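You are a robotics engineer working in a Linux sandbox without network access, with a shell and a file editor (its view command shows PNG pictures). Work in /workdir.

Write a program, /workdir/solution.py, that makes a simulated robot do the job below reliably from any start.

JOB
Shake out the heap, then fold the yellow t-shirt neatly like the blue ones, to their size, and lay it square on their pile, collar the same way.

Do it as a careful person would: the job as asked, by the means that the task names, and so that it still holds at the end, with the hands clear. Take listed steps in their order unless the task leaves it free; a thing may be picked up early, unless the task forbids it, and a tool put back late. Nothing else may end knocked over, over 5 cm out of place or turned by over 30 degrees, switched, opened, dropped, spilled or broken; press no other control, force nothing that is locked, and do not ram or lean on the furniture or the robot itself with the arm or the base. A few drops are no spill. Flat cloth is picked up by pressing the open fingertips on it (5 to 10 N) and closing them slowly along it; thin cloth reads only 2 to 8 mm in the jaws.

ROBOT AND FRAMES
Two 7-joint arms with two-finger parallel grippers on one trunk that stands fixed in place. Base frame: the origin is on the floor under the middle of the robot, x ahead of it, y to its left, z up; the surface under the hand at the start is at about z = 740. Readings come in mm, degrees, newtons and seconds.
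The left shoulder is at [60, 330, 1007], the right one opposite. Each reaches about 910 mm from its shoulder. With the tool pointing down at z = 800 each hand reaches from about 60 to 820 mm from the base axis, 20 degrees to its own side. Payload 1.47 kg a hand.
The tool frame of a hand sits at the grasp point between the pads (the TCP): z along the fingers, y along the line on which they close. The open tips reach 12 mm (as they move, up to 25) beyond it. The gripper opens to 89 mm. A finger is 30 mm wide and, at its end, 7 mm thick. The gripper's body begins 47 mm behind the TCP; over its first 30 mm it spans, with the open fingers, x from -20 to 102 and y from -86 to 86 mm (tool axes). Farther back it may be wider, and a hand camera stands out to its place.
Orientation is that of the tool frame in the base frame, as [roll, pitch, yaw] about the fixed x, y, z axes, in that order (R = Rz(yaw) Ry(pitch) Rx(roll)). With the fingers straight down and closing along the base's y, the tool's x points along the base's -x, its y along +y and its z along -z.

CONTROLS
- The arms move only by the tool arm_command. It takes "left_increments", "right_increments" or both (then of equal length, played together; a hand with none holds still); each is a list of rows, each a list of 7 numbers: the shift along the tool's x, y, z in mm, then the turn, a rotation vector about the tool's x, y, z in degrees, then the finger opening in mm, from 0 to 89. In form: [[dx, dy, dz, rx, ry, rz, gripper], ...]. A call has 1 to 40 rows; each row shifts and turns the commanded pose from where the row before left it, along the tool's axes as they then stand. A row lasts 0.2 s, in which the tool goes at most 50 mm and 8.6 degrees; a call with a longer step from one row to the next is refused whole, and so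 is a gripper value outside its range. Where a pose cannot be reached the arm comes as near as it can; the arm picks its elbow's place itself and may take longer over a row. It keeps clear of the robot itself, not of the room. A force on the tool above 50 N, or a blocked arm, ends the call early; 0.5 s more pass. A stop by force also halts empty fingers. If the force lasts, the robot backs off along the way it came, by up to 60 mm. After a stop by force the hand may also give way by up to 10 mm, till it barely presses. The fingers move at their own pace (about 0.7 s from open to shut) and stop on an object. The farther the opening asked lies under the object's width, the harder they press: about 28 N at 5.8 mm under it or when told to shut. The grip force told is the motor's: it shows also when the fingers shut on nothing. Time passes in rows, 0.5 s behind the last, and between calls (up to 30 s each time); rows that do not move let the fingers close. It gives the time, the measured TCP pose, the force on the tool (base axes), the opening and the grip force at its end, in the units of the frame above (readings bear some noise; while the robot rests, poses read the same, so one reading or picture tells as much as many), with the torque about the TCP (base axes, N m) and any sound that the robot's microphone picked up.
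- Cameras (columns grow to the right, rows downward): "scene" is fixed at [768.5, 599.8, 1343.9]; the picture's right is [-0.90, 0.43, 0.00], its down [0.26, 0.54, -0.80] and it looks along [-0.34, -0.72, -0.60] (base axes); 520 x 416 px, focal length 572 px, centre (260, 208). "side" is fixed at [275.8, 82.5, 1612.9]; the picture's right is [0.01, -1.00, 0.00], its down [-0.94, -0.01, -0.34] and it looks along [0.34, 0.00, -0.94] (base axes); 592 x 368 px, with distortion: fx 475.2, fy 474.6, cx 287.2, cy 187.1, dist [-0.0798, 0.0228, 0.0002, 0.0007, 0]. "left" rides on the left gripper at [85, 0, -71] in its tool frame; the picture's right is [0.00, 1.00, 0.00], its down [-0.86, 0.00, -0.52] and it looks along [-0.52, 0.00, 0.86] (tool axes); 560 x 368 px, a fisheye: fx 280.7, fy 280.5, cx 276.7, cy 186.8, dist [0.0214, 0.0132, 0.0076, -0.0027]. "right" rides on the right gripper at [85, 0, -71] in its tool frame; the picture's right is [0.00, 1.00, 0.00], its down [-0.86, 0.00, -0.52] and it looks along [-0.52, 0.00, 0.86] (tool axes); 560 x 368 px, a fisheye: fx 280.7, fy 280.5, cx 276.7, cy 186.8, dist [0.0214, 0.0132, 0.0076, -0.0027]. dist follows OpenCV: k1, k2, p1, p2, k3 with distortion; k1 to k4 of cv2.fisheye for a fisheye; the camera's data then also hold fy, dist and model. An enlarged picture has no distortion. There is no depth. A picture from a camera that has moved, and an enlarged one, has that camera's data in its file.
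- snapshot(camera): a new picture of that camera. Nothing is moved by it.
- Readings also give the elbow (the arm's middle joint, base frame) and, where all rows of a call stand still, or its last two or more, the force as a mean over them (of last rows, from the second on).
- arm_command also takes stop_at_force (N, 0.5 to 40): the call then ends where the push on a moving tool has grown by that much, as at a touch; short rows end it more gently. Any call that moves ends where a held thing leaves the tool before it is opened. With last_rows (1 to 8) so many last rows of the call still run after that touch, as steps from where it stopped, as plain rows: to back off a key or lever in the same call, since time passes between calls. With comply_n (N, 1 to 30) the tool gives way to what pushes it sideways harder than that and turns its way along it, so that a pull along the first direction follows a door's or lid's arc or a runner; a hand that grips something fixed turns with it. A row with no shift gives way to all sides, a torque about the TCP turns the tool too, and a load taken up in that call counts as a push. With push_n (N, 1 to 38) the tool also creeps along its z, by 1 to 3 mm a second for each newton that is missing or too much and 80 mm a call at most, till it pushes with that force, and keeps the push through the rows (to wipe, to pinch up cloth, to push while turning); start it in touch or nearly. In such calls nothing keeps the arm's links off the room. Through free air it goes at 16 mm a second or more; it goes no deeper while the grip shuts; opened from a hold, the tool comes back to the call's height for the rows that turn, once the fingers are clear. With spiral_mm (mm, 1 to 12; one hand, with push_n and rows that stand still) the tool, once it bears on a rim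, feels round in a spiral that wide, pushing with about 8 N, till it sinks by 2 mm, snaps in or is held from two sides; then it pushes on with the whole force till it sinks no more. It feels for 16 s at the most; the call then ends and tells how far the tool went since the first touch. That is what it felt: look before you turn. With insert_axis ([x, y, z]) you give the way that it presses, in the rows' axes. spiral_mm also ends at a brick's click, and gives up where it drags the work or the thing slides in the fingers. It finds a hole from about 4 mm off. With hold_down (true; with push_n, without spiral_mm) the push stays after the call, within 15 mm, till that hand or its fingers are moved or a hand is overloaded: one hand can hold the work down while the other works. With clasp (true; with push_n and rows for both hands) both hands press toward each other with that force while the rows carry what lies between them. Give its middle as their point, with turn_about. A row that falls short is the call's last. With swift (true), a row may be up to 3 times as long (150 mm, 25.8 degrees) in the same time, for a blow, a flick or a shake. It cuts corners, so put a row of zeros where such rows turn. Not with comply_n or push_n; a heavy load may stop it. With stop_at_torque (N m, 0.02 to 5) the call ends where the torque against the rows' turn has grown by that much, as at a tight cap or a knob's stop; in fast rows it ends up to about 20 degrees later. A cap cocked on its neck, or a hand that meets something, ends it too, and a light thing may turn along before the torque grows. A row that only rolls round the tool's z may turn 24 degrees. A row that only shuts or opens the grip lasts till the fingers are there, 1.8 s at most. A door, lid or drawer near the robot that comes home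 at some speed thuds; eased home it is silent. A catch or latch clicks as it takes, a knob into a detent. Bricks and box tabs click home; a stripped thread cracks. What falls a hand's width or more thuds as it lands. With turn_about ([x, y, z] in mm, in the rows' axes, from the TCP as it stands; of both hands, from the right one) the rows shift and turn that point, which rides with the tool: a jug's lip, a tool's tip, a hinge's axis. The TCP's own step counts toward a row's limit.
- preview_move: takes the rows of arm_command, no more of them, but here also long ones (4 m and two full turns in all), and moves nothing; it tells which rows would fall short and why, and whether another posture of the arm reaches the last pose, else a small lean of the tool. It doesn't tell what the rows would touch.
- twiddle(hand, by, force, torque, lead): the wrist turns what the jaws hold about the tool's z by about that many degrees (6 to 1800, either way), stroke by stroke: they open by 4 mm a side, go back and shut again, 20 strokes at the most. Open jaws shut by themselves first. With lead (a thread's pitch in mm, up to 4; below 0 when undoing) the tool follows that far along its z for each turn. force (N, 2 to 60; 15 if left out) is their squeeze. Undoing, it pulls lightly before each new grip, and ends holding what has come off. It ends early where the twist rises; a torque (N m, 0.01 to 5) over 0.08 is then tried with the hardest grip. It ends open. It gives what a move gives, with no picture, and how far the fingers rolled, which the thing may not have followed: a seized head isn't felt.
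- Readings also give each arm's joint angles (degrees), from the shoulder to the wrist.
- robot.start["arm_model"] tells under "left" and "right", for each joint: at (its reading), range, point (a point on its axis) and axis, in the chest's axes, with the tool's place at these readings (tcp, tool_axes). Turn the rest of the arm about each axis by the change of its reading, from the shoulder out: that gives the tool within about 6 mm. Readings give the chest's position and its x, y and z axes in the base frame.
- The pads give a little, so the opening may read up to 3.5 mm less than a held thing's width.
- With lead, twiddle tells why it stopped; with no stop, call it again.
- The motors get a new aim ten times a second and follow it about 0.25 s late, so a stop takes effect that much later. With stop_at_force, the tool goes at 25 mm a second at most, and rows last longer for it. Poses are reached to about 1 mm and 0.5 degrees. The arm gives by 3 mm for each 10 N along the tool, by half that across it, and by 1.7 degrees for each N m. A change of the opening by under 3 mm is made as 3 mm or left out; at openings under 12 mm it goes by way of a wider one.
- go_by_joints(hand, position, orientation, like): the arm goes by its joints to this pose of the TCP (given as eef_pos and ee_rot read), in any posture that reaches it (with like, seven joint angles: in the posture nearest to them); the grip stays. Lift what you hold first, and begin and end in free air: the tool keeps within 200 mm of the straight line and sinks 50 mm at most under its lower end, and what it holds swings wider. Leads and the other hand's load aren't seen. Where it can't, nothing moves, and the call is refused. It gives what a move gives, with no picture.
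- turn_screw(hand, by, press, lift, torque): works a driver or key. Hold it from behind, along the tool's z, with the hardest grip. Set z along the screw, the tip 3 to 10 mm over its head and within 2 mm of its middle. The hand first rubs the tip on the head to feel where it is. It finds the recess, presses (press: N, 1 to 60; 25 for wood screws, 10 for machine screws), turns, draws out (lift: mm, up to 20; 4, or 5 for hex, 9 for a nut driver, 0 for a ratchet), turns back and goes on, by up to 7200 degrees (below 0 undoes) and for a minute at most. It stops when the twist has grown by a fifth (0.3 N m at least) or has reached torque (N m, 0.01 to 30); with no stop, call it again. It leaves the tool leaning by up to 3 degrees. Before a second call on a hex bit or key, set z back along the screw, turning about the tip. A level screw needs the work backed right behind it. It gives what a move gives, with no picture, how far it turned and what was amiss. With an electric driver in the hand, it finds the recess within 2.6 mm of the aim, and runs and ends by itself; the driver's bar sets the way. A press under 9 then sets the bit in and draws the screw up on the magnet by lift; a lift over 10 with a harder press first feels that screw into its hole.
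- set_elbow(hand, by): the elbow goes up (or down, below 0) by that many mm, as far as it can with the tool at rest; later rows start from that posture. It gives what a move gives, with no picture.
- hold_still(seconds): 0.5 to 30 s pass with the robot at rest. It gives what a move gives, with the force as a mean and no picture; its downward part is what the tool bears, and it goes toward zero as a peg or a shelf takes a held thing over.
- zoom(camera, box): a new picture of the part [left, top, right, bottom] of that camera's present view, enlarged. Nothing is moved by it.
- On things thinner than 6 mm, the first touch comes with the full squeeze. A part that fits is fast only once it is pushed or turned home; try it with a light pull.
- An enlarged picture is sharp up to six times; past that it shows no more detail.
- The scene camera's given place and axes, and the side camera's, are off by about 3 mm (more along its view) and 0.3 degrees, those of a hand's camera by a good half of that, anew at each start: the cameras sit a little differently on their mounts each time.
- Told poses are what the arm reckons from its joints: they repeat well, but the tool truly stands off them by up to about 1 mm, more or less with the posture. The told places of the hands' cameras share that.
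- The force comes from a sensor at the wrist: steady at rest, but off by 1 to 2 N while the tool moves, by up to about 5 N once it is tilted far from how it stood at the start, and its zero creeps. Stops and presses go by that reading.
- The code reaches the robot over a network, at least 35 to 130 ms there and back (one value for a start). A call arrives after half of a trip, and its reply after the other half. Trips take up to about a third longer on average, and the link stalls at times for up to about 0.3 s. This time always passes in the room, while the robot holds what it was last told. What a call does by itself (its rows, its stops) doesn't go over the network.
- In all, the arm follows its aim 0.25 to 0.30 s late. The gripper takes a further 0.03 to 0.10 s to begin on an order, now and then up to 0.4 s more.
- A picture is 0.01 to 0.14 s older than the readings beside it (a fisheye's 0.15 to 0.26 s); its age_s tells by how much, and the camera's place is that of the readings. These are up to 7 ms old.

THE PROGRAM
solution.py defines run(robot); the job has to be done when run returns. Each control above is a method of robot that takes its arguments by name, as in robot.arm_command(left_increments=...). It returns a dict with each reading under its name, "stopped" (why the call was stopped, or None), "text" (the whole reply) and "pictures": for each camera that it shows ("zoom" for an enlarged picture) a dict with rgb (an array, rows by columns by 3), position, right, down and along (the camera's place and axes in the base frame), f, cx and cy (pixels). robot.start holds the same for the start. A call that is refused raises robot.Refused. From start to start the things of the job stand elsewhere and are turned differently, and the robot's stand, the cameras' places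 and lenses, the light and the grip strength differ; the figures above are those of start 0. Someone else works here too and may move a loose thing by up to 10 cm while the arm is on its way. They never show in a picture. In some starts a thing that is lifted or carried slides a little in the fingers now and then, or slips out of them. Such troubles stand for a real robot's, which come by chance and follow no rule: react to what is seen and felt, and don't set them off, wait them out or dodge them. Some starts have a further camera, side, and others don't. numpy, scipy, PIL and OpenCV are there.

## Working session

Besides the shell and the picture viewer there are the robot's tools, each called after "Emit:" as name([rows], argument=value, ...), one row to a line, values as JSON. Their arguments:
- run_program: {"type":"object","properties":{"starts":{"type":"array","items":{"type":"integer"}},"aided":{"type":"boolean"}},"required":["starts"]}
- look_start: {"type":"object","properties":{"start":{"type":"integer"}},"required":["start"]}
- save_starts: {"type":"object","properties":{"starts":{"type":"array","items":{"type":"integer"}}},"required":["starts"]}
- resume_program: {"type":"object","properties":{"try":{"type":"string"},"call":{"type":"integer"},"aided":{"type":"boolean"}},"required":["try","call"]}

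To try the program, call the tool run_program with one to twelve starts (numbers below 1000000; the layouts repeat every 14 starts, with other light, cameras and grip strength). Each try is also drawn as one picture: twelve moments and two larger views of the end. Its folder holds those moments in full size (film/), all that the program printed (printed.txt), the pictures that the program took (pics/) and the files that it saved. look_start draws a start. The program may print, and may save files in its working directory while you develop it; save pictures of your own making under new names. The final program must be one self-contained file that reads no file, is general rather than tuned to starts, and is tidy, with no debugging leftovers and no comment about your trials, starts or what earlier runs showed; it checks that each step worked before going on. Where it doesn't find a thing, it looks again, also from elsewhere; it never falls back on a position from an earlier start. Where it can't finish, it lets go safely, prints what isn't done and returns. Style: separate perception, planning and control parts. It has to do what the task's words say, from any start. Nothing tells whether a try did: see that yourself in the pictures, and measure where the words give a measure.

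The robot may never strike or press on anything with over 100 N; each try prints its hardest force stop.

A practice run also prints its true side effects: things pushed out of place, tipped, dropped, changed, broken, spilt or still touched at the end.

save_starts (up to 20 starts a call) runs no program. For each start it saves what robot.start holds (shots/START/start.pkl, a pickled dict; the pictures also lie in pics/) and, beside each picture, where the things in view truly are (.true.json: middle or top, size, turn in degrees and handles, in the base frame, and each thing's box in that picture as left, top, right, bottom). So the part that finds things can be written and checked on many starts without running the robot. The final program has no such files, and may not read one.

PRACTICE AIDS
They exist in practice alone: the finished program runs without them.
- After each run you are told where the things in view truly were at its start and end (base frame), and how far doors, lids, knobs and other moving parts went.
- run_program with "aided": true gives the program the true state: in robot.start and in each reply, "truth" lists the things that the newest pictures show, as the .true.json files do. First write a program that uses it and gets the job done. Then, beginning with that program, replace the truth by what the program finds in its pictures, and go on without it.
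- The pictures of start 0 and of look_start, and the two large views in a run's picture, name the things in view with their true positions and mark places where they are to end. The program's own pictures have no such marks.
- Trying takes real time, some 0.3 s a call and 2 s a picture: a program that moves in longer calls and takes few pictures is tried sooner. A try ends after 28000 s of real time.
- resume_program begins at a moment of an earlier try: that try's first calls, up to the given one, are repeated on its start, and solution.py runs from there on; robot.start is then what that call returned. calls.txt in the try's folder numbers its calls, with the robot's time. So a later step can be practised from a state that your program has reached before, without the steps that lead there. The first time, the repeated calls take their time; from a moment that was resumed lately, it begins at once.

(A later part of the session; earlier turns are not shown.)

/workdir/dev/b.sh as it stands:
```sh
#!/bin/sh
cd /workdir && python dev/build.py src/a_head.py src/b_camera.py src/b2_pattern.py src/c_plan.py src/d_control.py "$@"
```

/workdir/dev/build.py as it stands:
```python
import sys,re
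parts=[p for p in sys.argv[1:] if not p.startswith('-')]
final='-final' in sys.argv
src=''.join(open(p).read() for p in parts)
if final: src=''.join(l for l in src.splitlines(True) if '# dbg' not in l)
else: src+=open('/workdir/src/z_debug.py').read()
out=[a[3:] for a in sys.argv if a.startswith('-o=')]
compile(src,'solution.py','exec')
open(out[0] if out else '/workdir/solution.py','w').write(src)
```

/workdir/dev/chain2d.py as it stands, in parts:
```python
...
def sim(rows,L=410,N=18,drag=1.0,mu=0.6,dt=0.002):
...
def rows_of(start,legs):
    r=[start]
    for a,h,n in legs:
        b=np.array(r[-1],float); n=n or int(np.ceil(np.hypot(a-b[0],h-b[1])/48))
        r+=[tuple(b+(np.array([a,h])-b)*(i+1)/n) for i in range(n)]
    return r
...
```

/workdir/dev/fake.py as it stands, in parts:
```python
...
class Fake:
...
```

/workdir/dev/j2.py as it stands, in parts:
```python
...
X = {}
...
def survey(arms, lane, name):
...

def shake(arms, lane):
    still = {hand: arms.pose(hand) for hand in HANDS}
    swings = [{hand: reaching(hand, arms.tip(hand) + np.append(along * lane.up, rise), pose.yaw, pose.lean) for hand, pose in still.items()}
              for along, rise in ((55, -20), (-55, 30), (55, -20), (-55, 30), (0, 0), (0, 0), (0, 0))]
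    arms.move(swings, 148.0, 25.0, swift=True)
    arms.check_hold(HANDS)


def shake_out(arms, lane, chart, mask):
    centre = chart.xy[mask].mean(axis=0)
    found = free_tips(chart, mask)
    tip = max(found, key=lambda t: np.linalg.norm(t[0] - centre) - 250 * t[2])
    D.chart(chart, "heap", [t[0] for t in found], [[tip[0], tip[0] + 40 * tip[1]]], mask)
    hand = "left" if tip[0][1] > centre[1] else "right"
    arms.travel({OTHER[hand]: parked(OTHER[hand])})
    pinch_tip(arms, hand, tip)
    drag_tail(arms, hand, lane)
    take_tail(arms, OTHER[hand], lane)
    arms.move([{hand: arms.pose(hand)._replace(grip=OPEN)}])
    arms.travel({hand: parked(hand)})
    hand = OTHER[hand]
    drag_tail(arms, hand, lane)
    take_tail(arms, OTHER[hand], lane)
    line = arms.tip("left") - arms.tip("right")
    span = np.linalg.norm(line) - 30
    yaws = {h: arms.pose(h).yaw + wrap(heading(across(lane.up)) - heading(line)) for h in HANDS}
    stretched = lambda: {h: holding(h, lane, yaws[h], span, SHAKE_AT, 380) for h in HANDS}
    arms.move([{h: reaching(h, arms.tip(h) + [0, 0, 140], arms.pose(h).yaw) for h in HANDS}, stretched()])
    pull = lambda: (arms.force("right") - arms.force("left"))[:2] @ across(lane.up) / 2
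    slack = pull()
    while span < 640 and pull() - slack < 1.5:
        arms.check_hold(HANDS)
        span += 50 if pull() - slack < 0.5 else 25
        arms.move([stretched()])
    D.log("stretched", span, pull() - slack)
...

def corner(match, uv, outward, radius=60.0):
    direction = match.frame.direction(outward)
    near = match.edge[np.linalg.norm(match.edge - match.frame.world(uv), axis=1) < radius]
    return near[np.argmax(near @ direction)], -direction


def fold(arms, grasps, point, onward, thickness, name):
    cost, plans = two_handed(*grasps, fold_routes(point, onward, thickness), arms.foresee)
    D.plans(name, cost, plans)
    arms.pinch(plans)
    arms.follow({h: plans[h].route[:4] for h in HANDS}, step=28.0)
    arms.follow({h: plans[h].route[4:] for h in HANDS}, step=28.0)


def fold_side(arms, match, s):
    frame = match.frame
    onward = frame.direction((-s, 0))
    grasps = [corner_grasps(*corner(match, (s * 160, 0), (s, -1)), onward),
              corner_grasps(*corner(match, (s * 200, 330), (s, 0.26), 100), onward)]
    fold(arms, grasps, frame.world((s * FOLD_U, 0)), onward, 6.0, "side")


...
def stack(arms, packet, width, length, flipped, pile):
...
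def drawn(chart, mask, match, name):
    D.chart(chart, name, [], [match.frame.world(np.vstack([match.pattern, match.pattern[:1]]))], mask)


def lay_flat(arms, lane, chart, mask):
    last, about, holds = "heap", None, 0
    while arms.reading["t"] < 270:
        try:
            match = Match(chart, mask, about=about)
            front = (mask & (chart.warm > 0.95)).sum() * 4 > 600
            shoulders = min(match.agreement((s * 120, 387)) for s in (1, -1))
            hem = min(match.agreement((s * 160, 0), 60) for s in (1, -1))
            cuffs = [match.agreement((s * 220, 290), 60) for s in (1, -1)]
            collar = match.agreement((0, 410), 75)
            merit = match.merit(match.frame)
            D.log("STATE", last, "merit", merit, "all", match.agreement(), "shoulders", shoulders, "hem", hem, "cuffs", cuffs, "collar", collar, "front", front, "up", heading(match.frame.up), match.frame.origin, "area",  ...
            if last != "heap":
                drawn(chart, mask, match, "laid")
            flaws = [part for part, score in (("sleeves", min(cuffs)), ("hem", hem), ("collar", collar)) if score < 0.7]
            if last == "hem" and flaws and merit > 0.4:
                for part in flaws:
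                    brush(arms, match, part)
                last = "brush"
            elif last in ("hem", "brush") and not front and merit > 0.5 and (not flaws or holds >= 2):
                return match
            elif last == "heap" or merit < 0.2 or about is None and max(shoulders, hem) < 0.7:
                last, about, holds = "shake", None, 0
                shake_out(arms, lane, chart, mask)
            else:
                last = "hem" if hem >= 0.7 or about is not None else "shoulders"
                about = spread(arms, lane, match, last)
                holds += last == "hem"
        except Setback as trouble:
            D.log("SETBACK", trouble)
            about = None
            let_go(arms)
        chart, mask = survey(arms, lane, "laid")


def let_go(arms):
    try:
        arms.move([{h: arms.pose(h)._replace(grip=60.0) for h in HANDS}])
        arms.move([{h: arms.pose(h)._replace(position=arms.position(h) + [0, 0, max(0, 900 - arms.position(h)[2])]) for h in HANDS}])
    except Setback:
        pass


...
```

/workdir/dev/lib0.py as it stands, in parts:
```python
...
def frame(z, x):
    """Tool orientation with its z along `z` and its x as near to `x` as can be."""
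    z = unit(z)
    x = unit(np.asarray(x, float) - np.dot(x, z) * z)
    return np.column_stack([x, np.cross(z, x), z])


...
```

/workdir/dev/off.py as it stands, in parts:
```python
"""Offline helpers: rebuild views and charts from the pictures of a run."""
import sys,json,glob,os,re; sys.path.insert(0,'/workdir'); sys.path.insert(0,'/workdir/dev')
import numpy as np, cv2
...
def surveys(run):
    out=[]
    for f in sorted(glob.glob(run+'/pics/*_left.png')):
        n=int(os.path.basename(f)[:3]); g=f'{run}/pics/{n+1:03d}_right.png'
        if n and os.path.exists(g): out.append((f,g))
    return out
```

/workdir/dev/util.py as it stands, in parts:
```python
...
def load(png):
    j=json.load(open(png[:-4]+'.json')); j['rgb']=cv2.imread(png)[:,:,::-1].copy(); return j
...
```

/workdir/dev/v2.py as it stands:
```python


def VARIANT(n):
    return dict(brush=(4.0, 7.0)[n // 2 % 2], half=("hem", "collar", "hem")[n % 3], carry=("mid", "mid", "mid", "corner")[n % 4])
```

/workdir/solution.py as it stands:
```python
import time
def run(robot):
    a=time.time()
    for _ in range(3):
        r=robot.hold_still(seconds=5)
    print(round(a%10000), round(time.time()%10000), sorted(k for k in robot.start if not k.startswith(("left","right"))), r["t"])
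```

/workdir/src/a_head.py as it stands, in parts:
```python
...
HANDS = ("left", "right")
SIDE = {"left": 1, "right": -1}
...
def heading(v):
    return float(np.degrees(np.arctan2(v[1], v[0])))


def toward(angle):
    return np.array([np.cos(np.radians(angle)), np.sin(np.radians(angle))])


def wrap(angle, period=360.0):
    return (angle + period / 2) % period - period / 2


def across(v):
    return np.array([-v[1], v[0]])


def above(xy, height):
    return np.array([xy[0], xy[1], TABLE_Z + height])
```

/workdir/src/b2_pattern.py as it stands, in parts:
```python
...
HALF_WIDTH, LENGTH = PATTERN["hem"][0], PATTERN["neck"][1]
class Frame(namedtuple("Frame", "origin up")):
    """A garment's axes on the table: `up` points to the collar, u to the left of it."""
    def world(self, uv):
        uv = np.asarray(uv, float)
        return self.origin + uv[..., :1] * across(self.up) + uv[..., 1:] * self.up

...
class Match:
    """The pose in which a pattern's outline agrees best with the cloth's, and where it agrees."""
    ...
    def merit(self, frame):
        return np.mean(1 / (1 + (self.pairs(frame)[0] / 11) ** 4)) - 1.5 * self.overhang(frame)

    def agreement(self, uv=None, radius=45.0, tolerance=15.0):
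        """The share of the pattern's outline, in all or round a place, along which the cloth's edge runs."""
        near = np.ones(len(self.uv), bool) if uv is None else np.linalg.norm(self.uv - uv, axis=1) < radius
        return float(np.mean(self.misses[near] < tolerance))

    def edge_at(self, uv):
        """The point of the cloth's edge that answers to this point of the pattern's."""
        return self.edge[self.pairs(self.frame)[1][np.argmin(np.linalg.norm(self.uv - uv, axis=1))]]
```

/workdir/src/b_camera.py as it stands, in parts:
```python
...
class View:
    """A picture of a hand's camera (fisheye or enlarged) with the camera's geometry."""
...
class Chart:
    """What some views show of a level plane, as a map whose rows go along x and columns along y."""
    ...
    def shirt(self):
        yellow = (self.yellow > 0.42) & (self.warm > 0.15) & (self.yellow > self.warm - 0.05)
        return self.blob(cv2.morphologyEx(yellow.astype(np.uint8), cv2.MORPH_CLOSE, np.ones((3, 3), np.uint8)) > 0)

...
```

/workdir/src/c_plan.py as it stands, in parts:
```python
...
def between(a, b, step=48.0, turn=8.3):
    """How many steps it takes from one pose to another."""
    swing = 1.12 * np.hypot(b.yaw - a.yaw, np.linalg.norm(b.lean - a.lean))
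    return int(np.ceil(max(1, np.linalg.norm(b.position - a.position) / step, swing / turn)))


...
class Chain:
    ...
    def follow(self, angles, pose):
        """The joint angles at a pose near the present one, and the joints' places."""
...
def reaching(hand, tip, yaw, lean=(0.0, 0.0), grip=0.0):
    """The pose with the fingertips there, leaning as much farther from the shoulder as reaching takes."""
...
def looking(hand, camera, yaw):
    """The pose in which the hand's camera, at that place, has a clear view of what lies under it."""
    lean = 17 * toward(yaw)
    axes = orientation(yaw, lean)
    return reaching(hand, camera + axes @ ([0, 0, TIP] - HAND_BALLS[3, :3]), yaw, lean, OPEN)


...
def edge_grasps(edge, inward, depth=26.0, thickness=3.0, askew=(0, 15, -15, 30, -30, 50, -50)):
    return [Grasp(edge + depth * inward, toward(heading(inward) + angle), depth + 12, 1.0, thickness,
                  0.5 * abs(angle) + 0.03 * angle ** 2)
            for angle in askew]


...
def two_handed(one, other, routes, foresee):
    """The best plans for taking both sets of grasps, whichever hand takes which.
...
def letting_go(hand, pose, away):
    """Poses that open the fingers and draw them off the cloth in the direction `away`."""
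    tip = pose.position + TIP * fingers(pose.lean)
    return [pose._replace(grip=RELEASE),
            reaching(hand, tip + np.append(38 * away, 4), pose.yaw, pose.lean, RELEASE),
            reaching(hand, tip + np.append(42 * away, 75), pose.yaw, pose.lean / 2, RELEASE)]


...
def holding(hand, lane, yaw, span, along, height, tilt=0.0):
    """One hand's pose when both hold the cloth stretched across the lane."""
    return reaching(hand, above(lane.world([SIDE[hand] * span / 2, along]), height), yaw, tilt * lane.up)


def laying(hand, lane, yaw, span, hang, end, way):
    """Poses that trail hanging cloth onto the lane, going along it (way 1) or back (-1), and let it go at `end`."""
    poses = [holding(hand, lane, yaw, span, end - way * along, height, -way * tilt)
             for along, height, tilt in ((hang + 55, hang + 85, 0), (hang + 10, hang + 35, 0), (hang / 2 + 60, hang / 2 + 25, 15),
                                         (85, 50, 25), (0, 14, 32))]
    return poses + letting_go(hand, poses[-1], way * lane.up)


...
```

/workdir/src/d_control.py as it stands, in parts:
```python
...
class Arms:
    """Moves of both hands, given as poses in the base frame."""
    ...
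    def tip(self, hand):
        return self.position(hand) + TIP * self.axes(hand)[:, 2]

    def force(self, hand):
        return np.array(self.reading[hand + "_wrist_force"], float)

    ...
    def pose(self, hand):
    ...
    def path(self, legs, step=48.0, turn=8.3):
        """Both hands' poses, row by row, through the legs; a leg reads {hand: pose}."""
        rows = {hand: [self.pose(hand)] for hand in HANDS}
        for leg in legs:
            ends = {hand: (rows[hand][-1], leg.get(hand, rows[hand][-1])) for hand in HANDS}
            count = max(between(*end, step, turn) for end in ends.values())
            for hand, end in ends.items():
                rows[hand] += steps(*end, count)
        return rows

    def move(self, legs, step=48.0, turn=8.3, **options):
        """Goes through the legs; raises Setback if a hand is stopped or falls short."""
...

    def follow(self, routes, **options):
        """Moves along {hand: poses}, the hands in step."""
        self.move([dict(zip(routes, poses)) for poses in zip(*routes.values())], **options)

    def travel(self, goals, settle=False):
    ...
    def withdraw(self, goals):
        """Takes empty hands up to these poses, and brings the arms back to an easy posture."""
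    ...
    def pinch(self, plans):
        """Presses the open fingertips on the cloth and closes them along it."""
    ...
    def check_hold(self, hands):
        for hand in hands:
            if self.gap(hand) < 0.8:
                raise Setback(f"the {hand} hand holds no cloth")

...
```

View /workdir/tmp/m1.png

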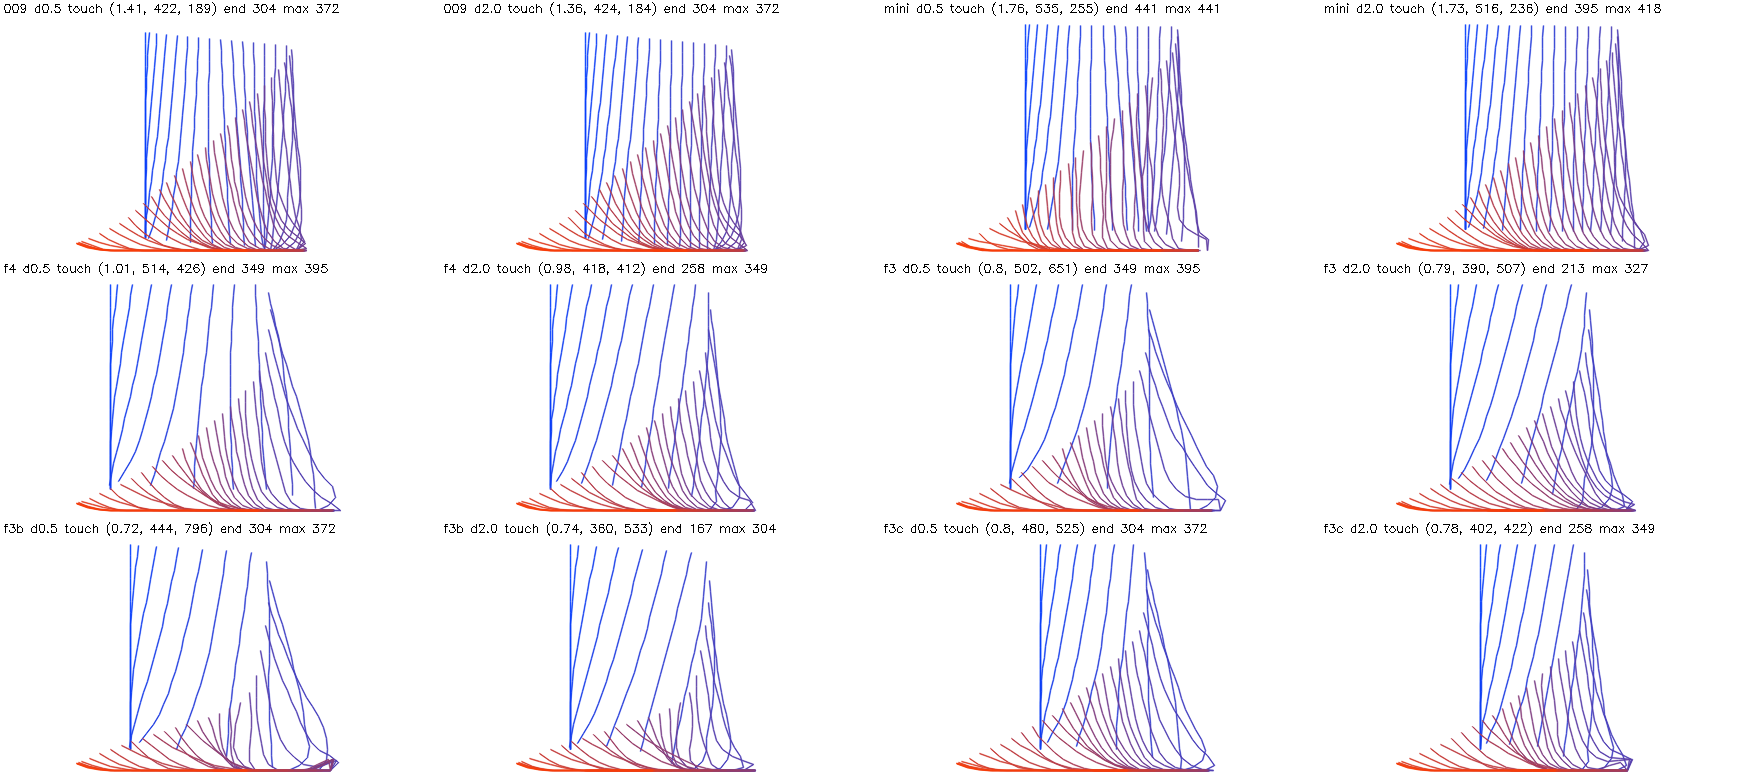

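```bash
cd /workdir && cat > tmp/t2.py <<'E'
import sys; sys.path.insert(0,'dev')
from chain2d import *
from multiprocessing import Pool
H=392;e=32
tail=[(e+85,50,0),(e,14,0)]
C={}
for name,st,n in (('slow',170,6),('m4',190,4),('f4',100,4),('f3',160,3)):
    for wait in (1,2):
        for top in (60,):
            C[f'{name} w{wait}']=rows_of((st,H+top),[(465,H+top+10,n),(460,H+top+10,wait),(420,H-90,2),(e+230,150,0)]+tail)
C['slow n']=rows_of((170,H+70),[(480,H+70,0),(475,H+65,1),(445,H-20,2),(e+H/2+70,H/2+5,0)]+tail)
C['slow n0']=rows_of((170,H+70),[(480,H+75,0),(440,H-20,3),(e+H/2+70,H/2+5,0)]+tail)
def f(k):
    o=[]
    for d,L in ((0.3,410),(1,425),(2.5,410)):
        fr,t=sim(C[k],drag=d,L=L); o.append((t[1:],round(e+L-fr[-1][-1,0])))
    return k,o
with Pool(2) as p:
    for r in p.map(f,C): print(r)
E
python tmp/t2.py
```

```text
('slow w1', [((503, 28), 1), ((503, 158), 1), ((505, 27), 1)])
('slow w2', [((478, -166), 93), ((486, -226), 1), ((481, -177), 1)])
('m4 w1', [((533, -544), 1), ((551, -127), 1), ((522, 28), 1)])
('m4 w2', [((418, -433), 138), ((486, -437), 1), ((491, -234), 1)])
('f4 w1', [((548, -700), 1), ((570, -196), 1), ((528, 110), 1)])
('f4 w2', [((411, -546), 138), ((501, -514), 1), ((505, -248), 1)])
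('f3 w1', [((596, -787), 1), ((597, -156), 1), ((528, 211), 1)])
('f3 w2', [((486, -1085), 93), ((536, -596), 1), ((516, -257), 1)])
('slow n', [((527, -251), 1), ((526, -94), 1), ((507, -171), 1)])
('slow n0', [((524, -255), 1), ((525, 29), 1), ((506, -181), 1)])
```

```bash
cd /workdir && cat dev/util.py dev/off.py; cat > dev/data.py <<'E'
"""Surveys of earlier runs: (run, t, last, chart, mask, truth)"""
import sys,re,glob,json,os,pickle; sys.path.insert(0,'/workdir'); sys.path.insert(0,'/workdir/dev')
import numpy as np, cv2, util
def surveys(run):
    calls=[l.split() for l in open(run+'/calls.txt')]
    tt={int(c[0]):float(c[1]) for c in calls}
    L=open(run+'/log.txt').read().split('\n')
    lefts=sorted(glob.glob(run+'/pics/*_left.png'))[1:]
    pairs=[]
    for f in lefts:
        k=int(os.path.basename(f)[:3]); g=f'{run}/pics/{k+1:03d}_right.png'
        if os.path.exists(g): pairs.append((f,g))
    heads=[i for i,l in enumerate(L) if re.match(r'\s*[\d.]+\s+\d+s (STATE|ONE|STRIP|PACKET)',l)]
    for (f,g),i in zip(pairs,heads):
        j=max(k for k in range(i) if '| [[' in L[k]) if any('| [[' in l for l in L[:i]) else None
        tr=None
        if j is not None:
            t=L[j].split('|')[1]; tr=(np.array(json.loads(t[:t.index(']]')+2])),np.array(json.loads(re.search(r'\]\] (\[.*?\])',t).group(1))))
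        prev=[l for l in L[:i] if re.search('PLAN|stretched|BRUSH|SETBACK',l)]
        kind='heap' if not prev else 'shake' if 'stretched' in prev[-1] else ' '.join(prev[-1].split()[3:5]) if 'PLAN' in prev[-1] else 'other'
        yield dict(run=run,t=float(L[i].split()[0]),kind=kind,pics=(f,g),truth=tr)
def chart(S,s):
    vs=[]
    for f in s['pics']:
        p=util.load(f); v=S.View(p); v.clear[285:]=0; vs.append(v)
    c=S.Chart(vs); return c,c.shirt()
def draw(c,lines=(),dots=(),text='',sc=0.7):
    im=np.clip(c.rgb,0,255).astype(np.uint8)[:,:,::-1].copy()
    px=lambda p: tuple(int(round(v)) for v in ((np.asarray(p[:2])-c.corner)/c.step)[::-1])
    for l in lines: cv2.polylines(im,[np.array([px(p) for p in l])],False,(255,255,0),1)
    for p,col in dots: cv2.circle(im,px(p),5,col,2)
    im=im[::-1,::-1][65:365,200:590]; im=cv2.resize(im,None,fx=sc,fy=sc,interpolation=cv2.INTER_AREA)
    for i,t in enumerate(text.split('\n')): cv2.putText(im,t,(2,11+12*i),0,0.38,(255,255,255),1)
    return im
def sheet(ims,cols,out):
    while len(ims)%cols: ims.append(ims[0]*0)
    cv2.imwrite(out,np.vstack([np.hstack(ims[i:i+cols]) for i in range(0,len(ims),cols)]),[cv2.IMWRITE_JPEG_QUALITY,88])
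E
dev/b.sh dev/j2.py dev/v2.py; cat > tmp/t3.py <<'E'
import sys; sys.path.insert(0,'dev')
from data import *
import solution as S
ims=[]
for run in sorted(glob.glob('runs/009*')+glob.glob('runs/010*')):
    for s in surveys(run):
        if s['kind']!='shake': continue
        c,m=chart(S,s); M=S.Match(c,m)
        sh=[M.agreement((k*120,387)) for k in (1,-1)]; he=[M.agreement((k*160,0),60) for k in (1,-1)]; mer=M.merit(M.frame)
        if mer>0.45 and max(min(sh),min(he))>=0.7: continue
        tr=s['truth']
        ims.append(draw(c,[M.frame.world(np.vstack([M.pattern,M.pattern[:1]]))],[(tr[0][0],(0,0,255)),(tr[0][1],(0,0,255)),(tr[0][2],(255,0,0)),(tr[0][3],(255,0,0)),(tr[1],(255,255,255))],f"{run[5:]} {s['t']} m{mer:.2f}\nsh {sh[0]:.1f} {sh[1]:.1f} hem {he[0]:.1f} {he[1]:.1f}",0.8))
sheet(ims,6,'tmp/m1.jpg'); print(len(ims))
E
python tmp/t3.py
```

```text
import sys,json,glob,os; sys.path.insert(0,'/workdir/dev')
from lib0 import *
def load(png):
    j=json.load(open(png[:-4]+'.json')); j['rgb']=cv2.imread(png)[:,:,::-1].copy(); return j
def lv(png): return View(load(png))
def ortho(v,x0=150,x1=1050,y0=-500,y1=900,res=1.5,z=741,grid=True):
    X,Y=np.meshgrid(np.arange(x1,x0,-res),np.arange(y1,y0,-res),indexing='ij')
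    u=v.project(np.stack([X,Y,np.full_like(X,z)],-1)).astype(np.float32)
    im=cv2.remap(v.rgb,u[...,0],u[...,1],cv2.INTER_CUBIC)[:,:,::-1].copy()
    if grid:
        for x in range(int(np.ceil(x0/100))*100,x1,100):
            r=int((x1-x)/res); cv2.putText(im,str(x),(0,r+4),0,0.4,(255,255,255),1)
            for y in range(int(np.ceil(y0/100))*100,y1,100):
                cv2.drawMarker(im,(int((y1-y)/res),r),(255,255,255),cv2.MARKER_CROSS,5)
        for y in range(int(np.ceil(y0/100))*100,y1,100): cv2.putText(im,str(y),(int((y1-y)/res)-12,10),0,0.4,(255,255,255),1)
    return im
"""Offline helpers: rebuild views and charts from the pictures of a run."""
import sys,json,glob,os,re; sys.path.insert(0,'/workdir'); sys.path.insert(0,'/workdir/dev')
import numpy as np, cv2
def module(*parts):
    import types; m=types.ModuleType('m'); exec(''.join(open('/workdir/src/'+p).read() for p in parts),m.__dict__); return m
def pic(png):
    j=json.load(open(png[:-4]+'.json')); j['rgb']=cv2.imread(png)[:,:,::-1].copy(); return j
def view(S,png,gap=89):
    j=pic(png); r,d,a=(np.array(j[k]) for k in('right','down','along'))
    x=-0.855*d-0.519*a; z=-0.519*d+0.855*a; R=np.column_stack([x,r,z]); p=np.array(j['position'])-R@[85,0,-71]
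    half=gap/2
    boxes = [((-18, 18), (s * (half - 3), s * (half + 16)), (-40, 27 - half / 3.6)) for s in (1, -1)]
    boxes += [((-20, 20), (s * (half - 12), s * 95), (-70, -22)) for s in (1, -1)]
    boxes += [((-25, 25), (-70, 70), (-75, -48))]
    return S.View(j,[p+np.array(np.meshgrid(*b)).reshape(3,-1).T@R.T for b in boxes])
def surveys(run):
    out=[]
    for f in sorted(glob.glob(run+'/pics/*_left.png')):
        n=int(os.path.basename(f)[:3]); g=f'{run}/pics/{n+1:03d}_right.png'
        if n and os.path.exists(g): out.append((f,g))
    return out
18
```

View /workdir/tmp/m1.jpg

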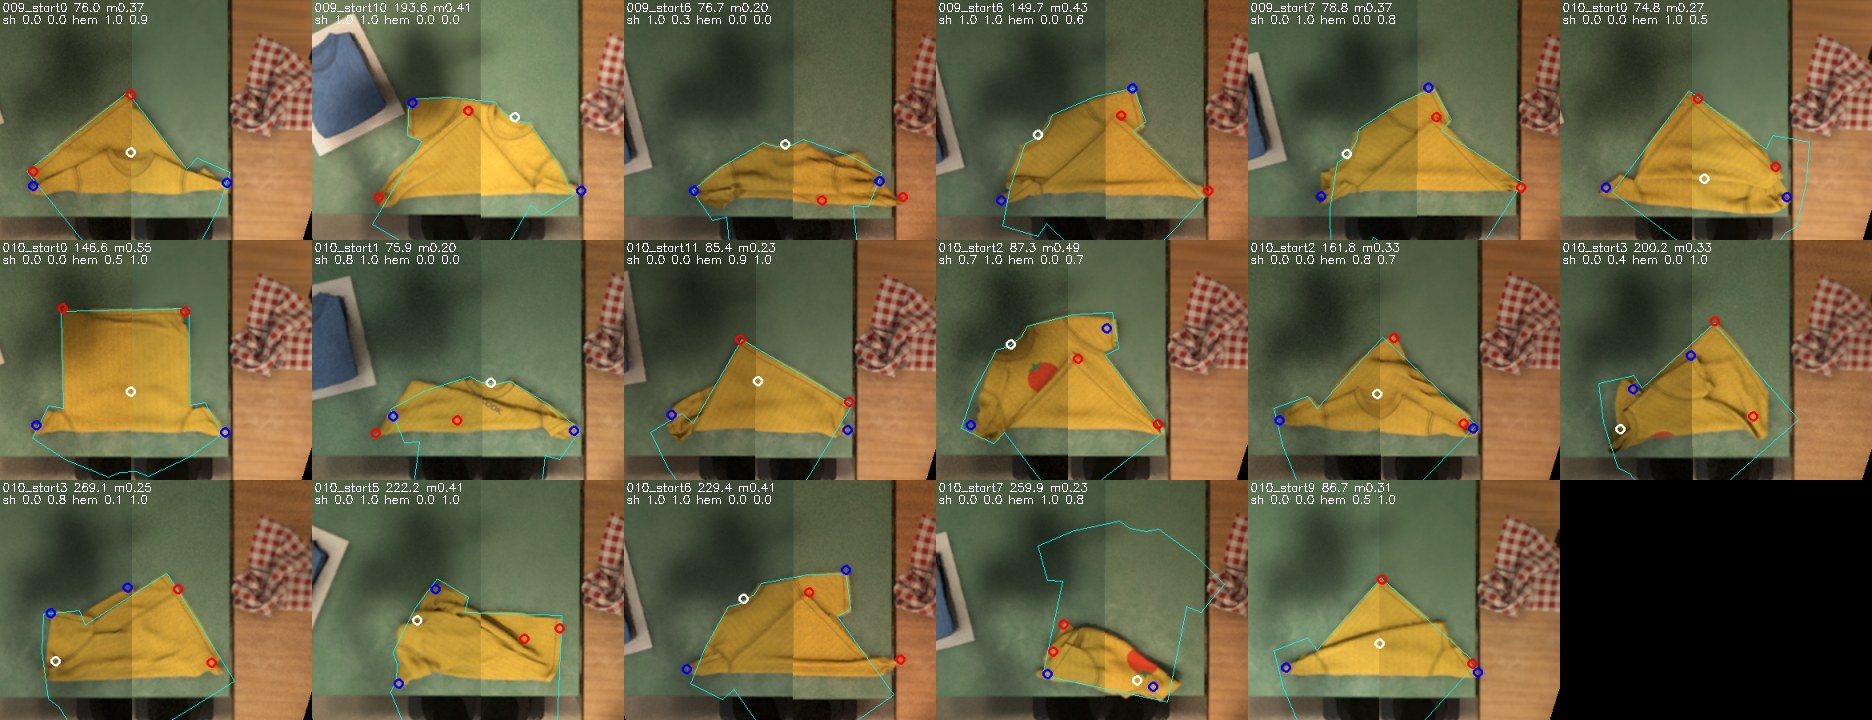

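```bash
cd /workdir && python - <<'E'
p='src/c_plan.py'; s=open(p).read()
i=s.index("def laying(")
s=s[:i]+'''def fling(hang, end, way):
    """(along, height, tilt, rows) of a swing that throws hanging cloth out, lands it at its farthest and trails it back.

    The hands end at `end` along the lane, going along it (way 1) or back (-1).
    """
    far = end - way * (hang + 41)
    if X["fling"] == "slow":
        swing = [(far + way * 285, hang + 70, 0, None), (far - way * 15, hang + 75, 0, 7), (far + way * 25, hang - 20, 0, 3)]
    else:
        swing = [(far + way * (275 if X["fling"] == "mid" else 350), hang + 60, 8, None), (far, hang + 70, 8, 4),
                 (far + way * 5, hang + 70, 8, 1), (far + way * 45, hang - 90, 8, 2)]
    trail = [(end - way * 215, 140, 15, 7), (end - way * 85, 50, 25, 5), (end, 14, 32, 4)]
    return [(along, height, -way * tilt if k >= len(swing) or way < 0 else 0, rows)
            for k, (along, height, tilt, rows) in enumerate(swing + trail)]


def laying(hand, lane, yaw, span, stations, way):
    poses = [holding(hand, lane, yaw, span, *station[:3]) for station in stations]
    return poses + letting_go(hand, poses[-1], way * lane.up)


def spread_routes(lane, stations, way):
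    """Routes that lift cloth by two points till it hangs free over the lane, then lay it down."""
    def for_points(left, right):
        span, turn = np.linalg.norm(left - right), wrap(heading(across(lane.up)) - heading(left - right))

        def routes(hand, plan):
            yaw = plan.shut.yaw + turn
            along, height = stations[0][:2]
            halfway = Frame(((left + right) / 2 + lane.world([0, along])) / 2, toward(heading(lane.up) - turn / 2))
            yield 0.3 * abs(turn), [reaching(hand, above(plan.grasp.point, 110), plan.shut.yaw, plan.shut.lean),
                                    holding(hand, halfway, yaw - turn / 2, span, 0, height / 2 + 60),
                                    *laying(hand, lane, yaw, span, stations, way)]
        return routes
    return for_points
'''
open(p,'w').write(s)

p='src/d_control.py'; s=open(p).read()
s=s.replace('''a leg reads {hand: pose}."""''','''a leg reads {hand: pose}, and may give its "rows"."""''')
s=s.replace('''            count = max(between(*end, step, turn) for end in ends.values())
''','''            count = max(leg.get("rows") or 1, *(between(*end, step, turn) for end in ends.values()))
''')
s=s.replace('''    def follow(self, routes, **options):
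        """Moves along {hand: poses}, the hands in step."""
        self.move([dict(zip(routes, poses)) for poses in zip(*routes.values())], **options)
''','''    def follow(self, routes, rows=(), **options):
        """Moves along {hand: poses}, the hands in step; `rows` gives the least number of rows to each pose."""
        legs = [dict(zip(routes, poses)) for poses in zip(*routes.values())]
        for leg, count in zip(legs, rows):
            leg["rows"] = count
        self.move(legs, **options)
''')
open(p,'w').write(s)

s=open('dev/j2.py').read()
i=s.index("def shake(arms"); j=s.index("def shake_out(")
s=s[:i]+'''def shake(arms, lane):
    swings = [{hand: reaching(hand, arms.tip(hand) + np.append(along * lane.up, rise), arms.pose(hand).yaw, arms.pose(hand).lean) for hand in HANDS}
              for along, rise in ((22, -10), (-55, 25), (60, -25), (-55, 25), (22, -10), (0, 0))]
    arms.move(swings + [{"rows": 2}], 148.0, 25.0, swift=True)
    arms.check_hold(HANDS)


def stretch(arms, lane, yaws, span, station, step, most, force):
    """Draws the hands apart till the cloth between them is just taut; returns their span."""
    def pull(span):
        arms.move([{hand: holding(hand, lane, yaws[hand], span, *station[:3]) for hand in HANDS}])
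        arms.check_hold(HANDS)
        return (arms.force("right") - arms.force("left"))[:2] @ across(lane.up) / 2
    slack, gain = pull(span), 0.0
    while span < most and gain < force:
        span += step if gain < force / 3 else step / 2
        gain = pull(span) - slack
    D.log("stretched", span, gain, slack)
    return span - max(0, gain - force) * 9


def lay(arms, lane, yaws, span, stations, way, shaken):
    routes = {hand: laying(hand, lane, yaws[hand], span, stations, way) for hand in HANDS}
    arms.follow({hand: routes[hand][:1] for hand in HANDS})
    if shaken:
        shake(arms, lane)
    rows = [station[3] for station in stations[1:]]
    arms.follow({hand: routes[hand][1:-3] for hand in HANDS}, rows, step=148.0, turn=25.0, swift=True)
    arms.check_hold(HANDS)
    arms.follow({hand: routes[hand][-3:] for hand in HANDS})


'''+s[j:]
i=s.index("    stretched = lambda"); j=s.index("def corner(")
s=s[:i]+'''    stations = fling(325, 70, -1)
    arms.move([{h: reaching(h, arms.tip(h) + [0, 0, 140], arms.pose(h).yaw) for h in HANDS}])
    span = stretch(arms, lane, yaws, span, stations[0], 50, 640, 1.5)
    lay(arms, lane, yaws, span, stations, -1, True)


def corner(match, uv, outward, radius=60.0):
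    direction = match.frame.direction(outward)
    near = match.edge[np.linalg.norm(match.edge - match.frame.world(uv), axis=1) < radius]
    return near[np.argmax(near @ direction)], -direction


def spread(arms, lane, match, end, flip):
    """Returns the direction in which the collar should now point."""
    frame = match.frame
    if end == "shoulders":
        u, depth, inward = 120.0, 30.0, -frame.up
        v = np.interp(u, (50, 157), (418, 370))
        hang, way = v - depth, -1
        edges = [match.edge_at((s * u, v)) for s in (1, -1)]
    else:
        depth, inward = 26.0, frame.up
        hang, way = LENGTH - depth, 1 if flip == (frame.up @ lane.up > 0) else -1
        edges = [match.nearest(corner(match, (s * 160, 0), (s, -1), 70)[0] + 25 * frame.direction((-s, 0))) for s in (1, -1)]
    stations = fling(hang, hang + 35 if way > 0 else LENGTH - hang + 6, way)
    cost, plans = two_handed(*[edge_grasps(edge, inward, depth) for edge in edges], spread_routes(lane, stations, way), arms.foresee)
    D.plans(f"spread {end} {way}", cost, plans)
    arms.pinch(plans)
    arms.follow({h: plans[h].route[:3] for h in HANDS})
    yaws = {hand: plans[hand].route[2].yaw for hand in HANDS}
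    span = np.linalg.norm(plans["left"].grasp.point - plans["right"].grasp.point)
    span = stretch(arms, lane, yaws, span - 15, stations[0], 22, span + 45, 0.9 if end == "hem" else 0.6)
    lay(arms, lane, yaws, span, stations, way, X["shake"])
    return lane.up * way * (1 if end == "shoulders" else -1)


'''+s[s.index("def fold(arms"):]
s=s.replace("(s * 200, 330), (s, 0.26), 100)","(s * 195, 335), (s, 0.6), 100)")
i=s.index("def lay_flat("); j=s.index("def let_go(")
s=s[:i]+'''def lay_flat(arms, lane, chart, mask):
    last, about, holds = "heap", None, 0
    while arms.reading["t"] < 215:
        try:
            match = Match(chart, mask, about=about)
            front = (mask & (chart.warm > 0.95)).sum() * 4 > 600
            shoulders = [match.agreement((s * 110, 391), 40) for s in (1, -1)]
            hem = min(match.agreement((s * 160, 0), 60) for s in (1, -1))
            sides = min(match.agreement((s * 160, 120), 100) for s in (1, -1))
            cuffs = [match.agreement((s * 220, 290), 60) for s in (1, -1)]
            collar = match.agreement((0, 410), 75)
            merit = match.merit(match.frame)
            body = np.mean([hem, sides, collar, min(shoulders)])
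            D.log("STATE", last, "merit", merit, "body", body, "shoulders", shoulders, "hem", hem, "sides", sides, "cuffs", cuffs, "collar", collar, "front", front, "up", heading(match.frame.up), match.frame.origin, "area", match.area)
            if last != "heap":
                drawn(chart, mask, match, "laid")
            if about is not None and holds and body > (0.85 if holds < 2 and arms.reading["t"] < 170 else 0.55):
                return match
            if last != "heap" and match.area > 55000 and hem >= (0.5 if about is None else 0.15) and merit > 0.2:
                last = "hem"
            elif last != "heap" and merit > 0.33 and np.mean(shoulders) >= 0.5:
                last = "shoulders"
            else:
                last, about, holds = "shake", None, 0
                shake_out(arms, lane, chart, mask)
            if last != "shake":
                about = spread(arms, lane, match, last, True)
                holds += last == "hem"
        except Setback as trouble:
            D.log("SETBACK", trouble)
            last, about = "setback", None
            let_go(arms)
        chart, mask = survey(arms, lane, "laid")


'''+s[j:]
open('dev/j3.py','w').write(s)
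p='src/b2_pattern.py'; s=open(p).read()
s+='''
    def nearest(self, point):
        return self.edge[np.argmin(np.linalg.norm(self.edge - point, axis=1))]
'''
open(p,'w').write(s)
open('dev/v3.py','w').write('''

def VARIANT(n):
    return dict(fling=("slow", "mid", "fast")[n % 3], shake=n // 3 % 2, half=("hem", "collar", "hem", "hem")[n % 4], carry=("mid", "mid", "mid", "corner")[n % 4])
''')
E
cat > tmp/t4.py <<'E'
import sys,pickle,json,glob; sys.path.insert(0,'/workdir'); sys.path.insert(0,'dev')
import numpy as np, solution as S, fake, os
os.chdir('/workdir/tmp')
P={0:(651,537,20),1:(610,383,15),3:(589,570,12),4:(562,430,-26),5:(624,468,-22),8:(548,568,-5),10:(649,329,28)}
for n,(x,y,a) in P.items():
  out=[]
  for half in ('hem','collar'):
    for up in (1,-1):
      r=fake.Fake(n); arms=S.Arms(r); S.D.arms=arms; c=70 if n in(0,3,8) else -25
      arms.withdraw({h:S.looking(h,np.array([565,c+133*S.SIDE[h],1290]),-70.*S.SIDE[h]) for h in S.HANDS})
      S.X.update(carry='mid'); got=[]
      S.D.plans=classmethod(lambda c,name,cost,plans: got.append(cost))
      pk=S.Frame(np.array([560.+up*100,c]),np.array([up,0.]))
      try: S.stack(arms,pk,188,228,half=='hem',S.Frame(np.array([x,y*1.]),S.toward(a)))
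      except S.Setback: got.append('short')
      out.append((half,up,[round(g) if g!='short' else g for g in got]))
  print(n,out)
E
dev/b.sh dev/j3.py dev/v3.py && python tmp/t4.py 2>&1 | cut -c1-200
```

```text
0 [('hem', 1, [186]), ('hem', -1, [362]), ('collar', 1, [358]), ('collar', -1, [318])]
reach 21.1 left 6 [487. 350. 905.] [  8.   9.  -8. 115. 173. -39. -70.]
1 [('hem', 1, [417]), ('hem', -1, [382]), ('collar', 1, [377]), ('collar', -1, [409])]
3 [('hem', 1, [126]), ('hem', -1, [119]), ('collar', 1, [132]), ('collar', -1, [128])]
4 [('hem', 1, [15]), ('hem', -1, [34]), ('collar', 1, [20]), ('collar', -1, [15])]
5 [('hem', 1, [16]), ('hem', -1, [33]), ('collar', 1, [20]), ('collar', -1, [16])]
8 [('hem', 1, [18]), ('hem', -1, [15]), ('collar', 1, [3]), ('collar', -1, [18])]
10 [('hem', 1, [92]), ('hem', -1, [191]), ('collar', 1, [129]), ('collar', -1, [232])]
```

```bash
cd /workdir; ls; ls dev src tmp | head -120; wc -l src/*.py dev/*.py; cat dev/b.sh
```

```text
dev
pics
runs
shots
solution.py
src
start0
tmp
dev:
b.sh
brief.py
build.py
chain2d.py
crop.py
data.py
dry.py
e1.py
e2.py
e3.py
e4.py
fake.py
grid.sh
j1.py
j2.py
j3.py
kin.py
lib0.py
mont.py
off.py
util.py
v1.py
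v2.py
v3.py

src:
a_head.py
b2_pattern.py
b_camera.py
c_plan.py
d_control.py
z_debug.py

tmp:
a.jpg
blank.jpg
col.py
fake
fit.py
ikfit.py
joints.txt
list.txt
log.txt
m.png
m0.jpg
m1.jpg
m1.png
m2.jpg
m3.jpg
montage.py
o
pat.py
t1.py
t2.py
t3.py
t4.py
    48 src/a_head.py
   110 src/b2_pattern.py
    96 src/b_camera.py
   312 src/c_plan.py
   161 src/d_control.py
    74 src/z_debug.py
    13 dev/brief.py
     9 dev/build.py
    51 dev/chain2d.py
    10 dev/crop.py
    37 dev/data.py
    57 dev/dry.py
    28 dev/e1.py
    57 dev/e2.py
   127 dev/e3.py
    32 dev/e4.py
    56 dev/fake.py
   283 dev/j1.py
   303 dev/j2.py
   307 dev/j3.py
    33 dev/kin.py
   155 dev/lib0.py
    15 dev/mont.py
    21 dev/off.py
    16 dev/util.py
     5 dev/v1.py
     4 dev/v2.py
     4 dev/v3.py
  2424 total
#!/bin/sh
cd /workdir && python dev/build.py src/a_head.py src/b_camera.py src/b2_pattern.py src/c_plan.py src/d_control.py "$@"
```

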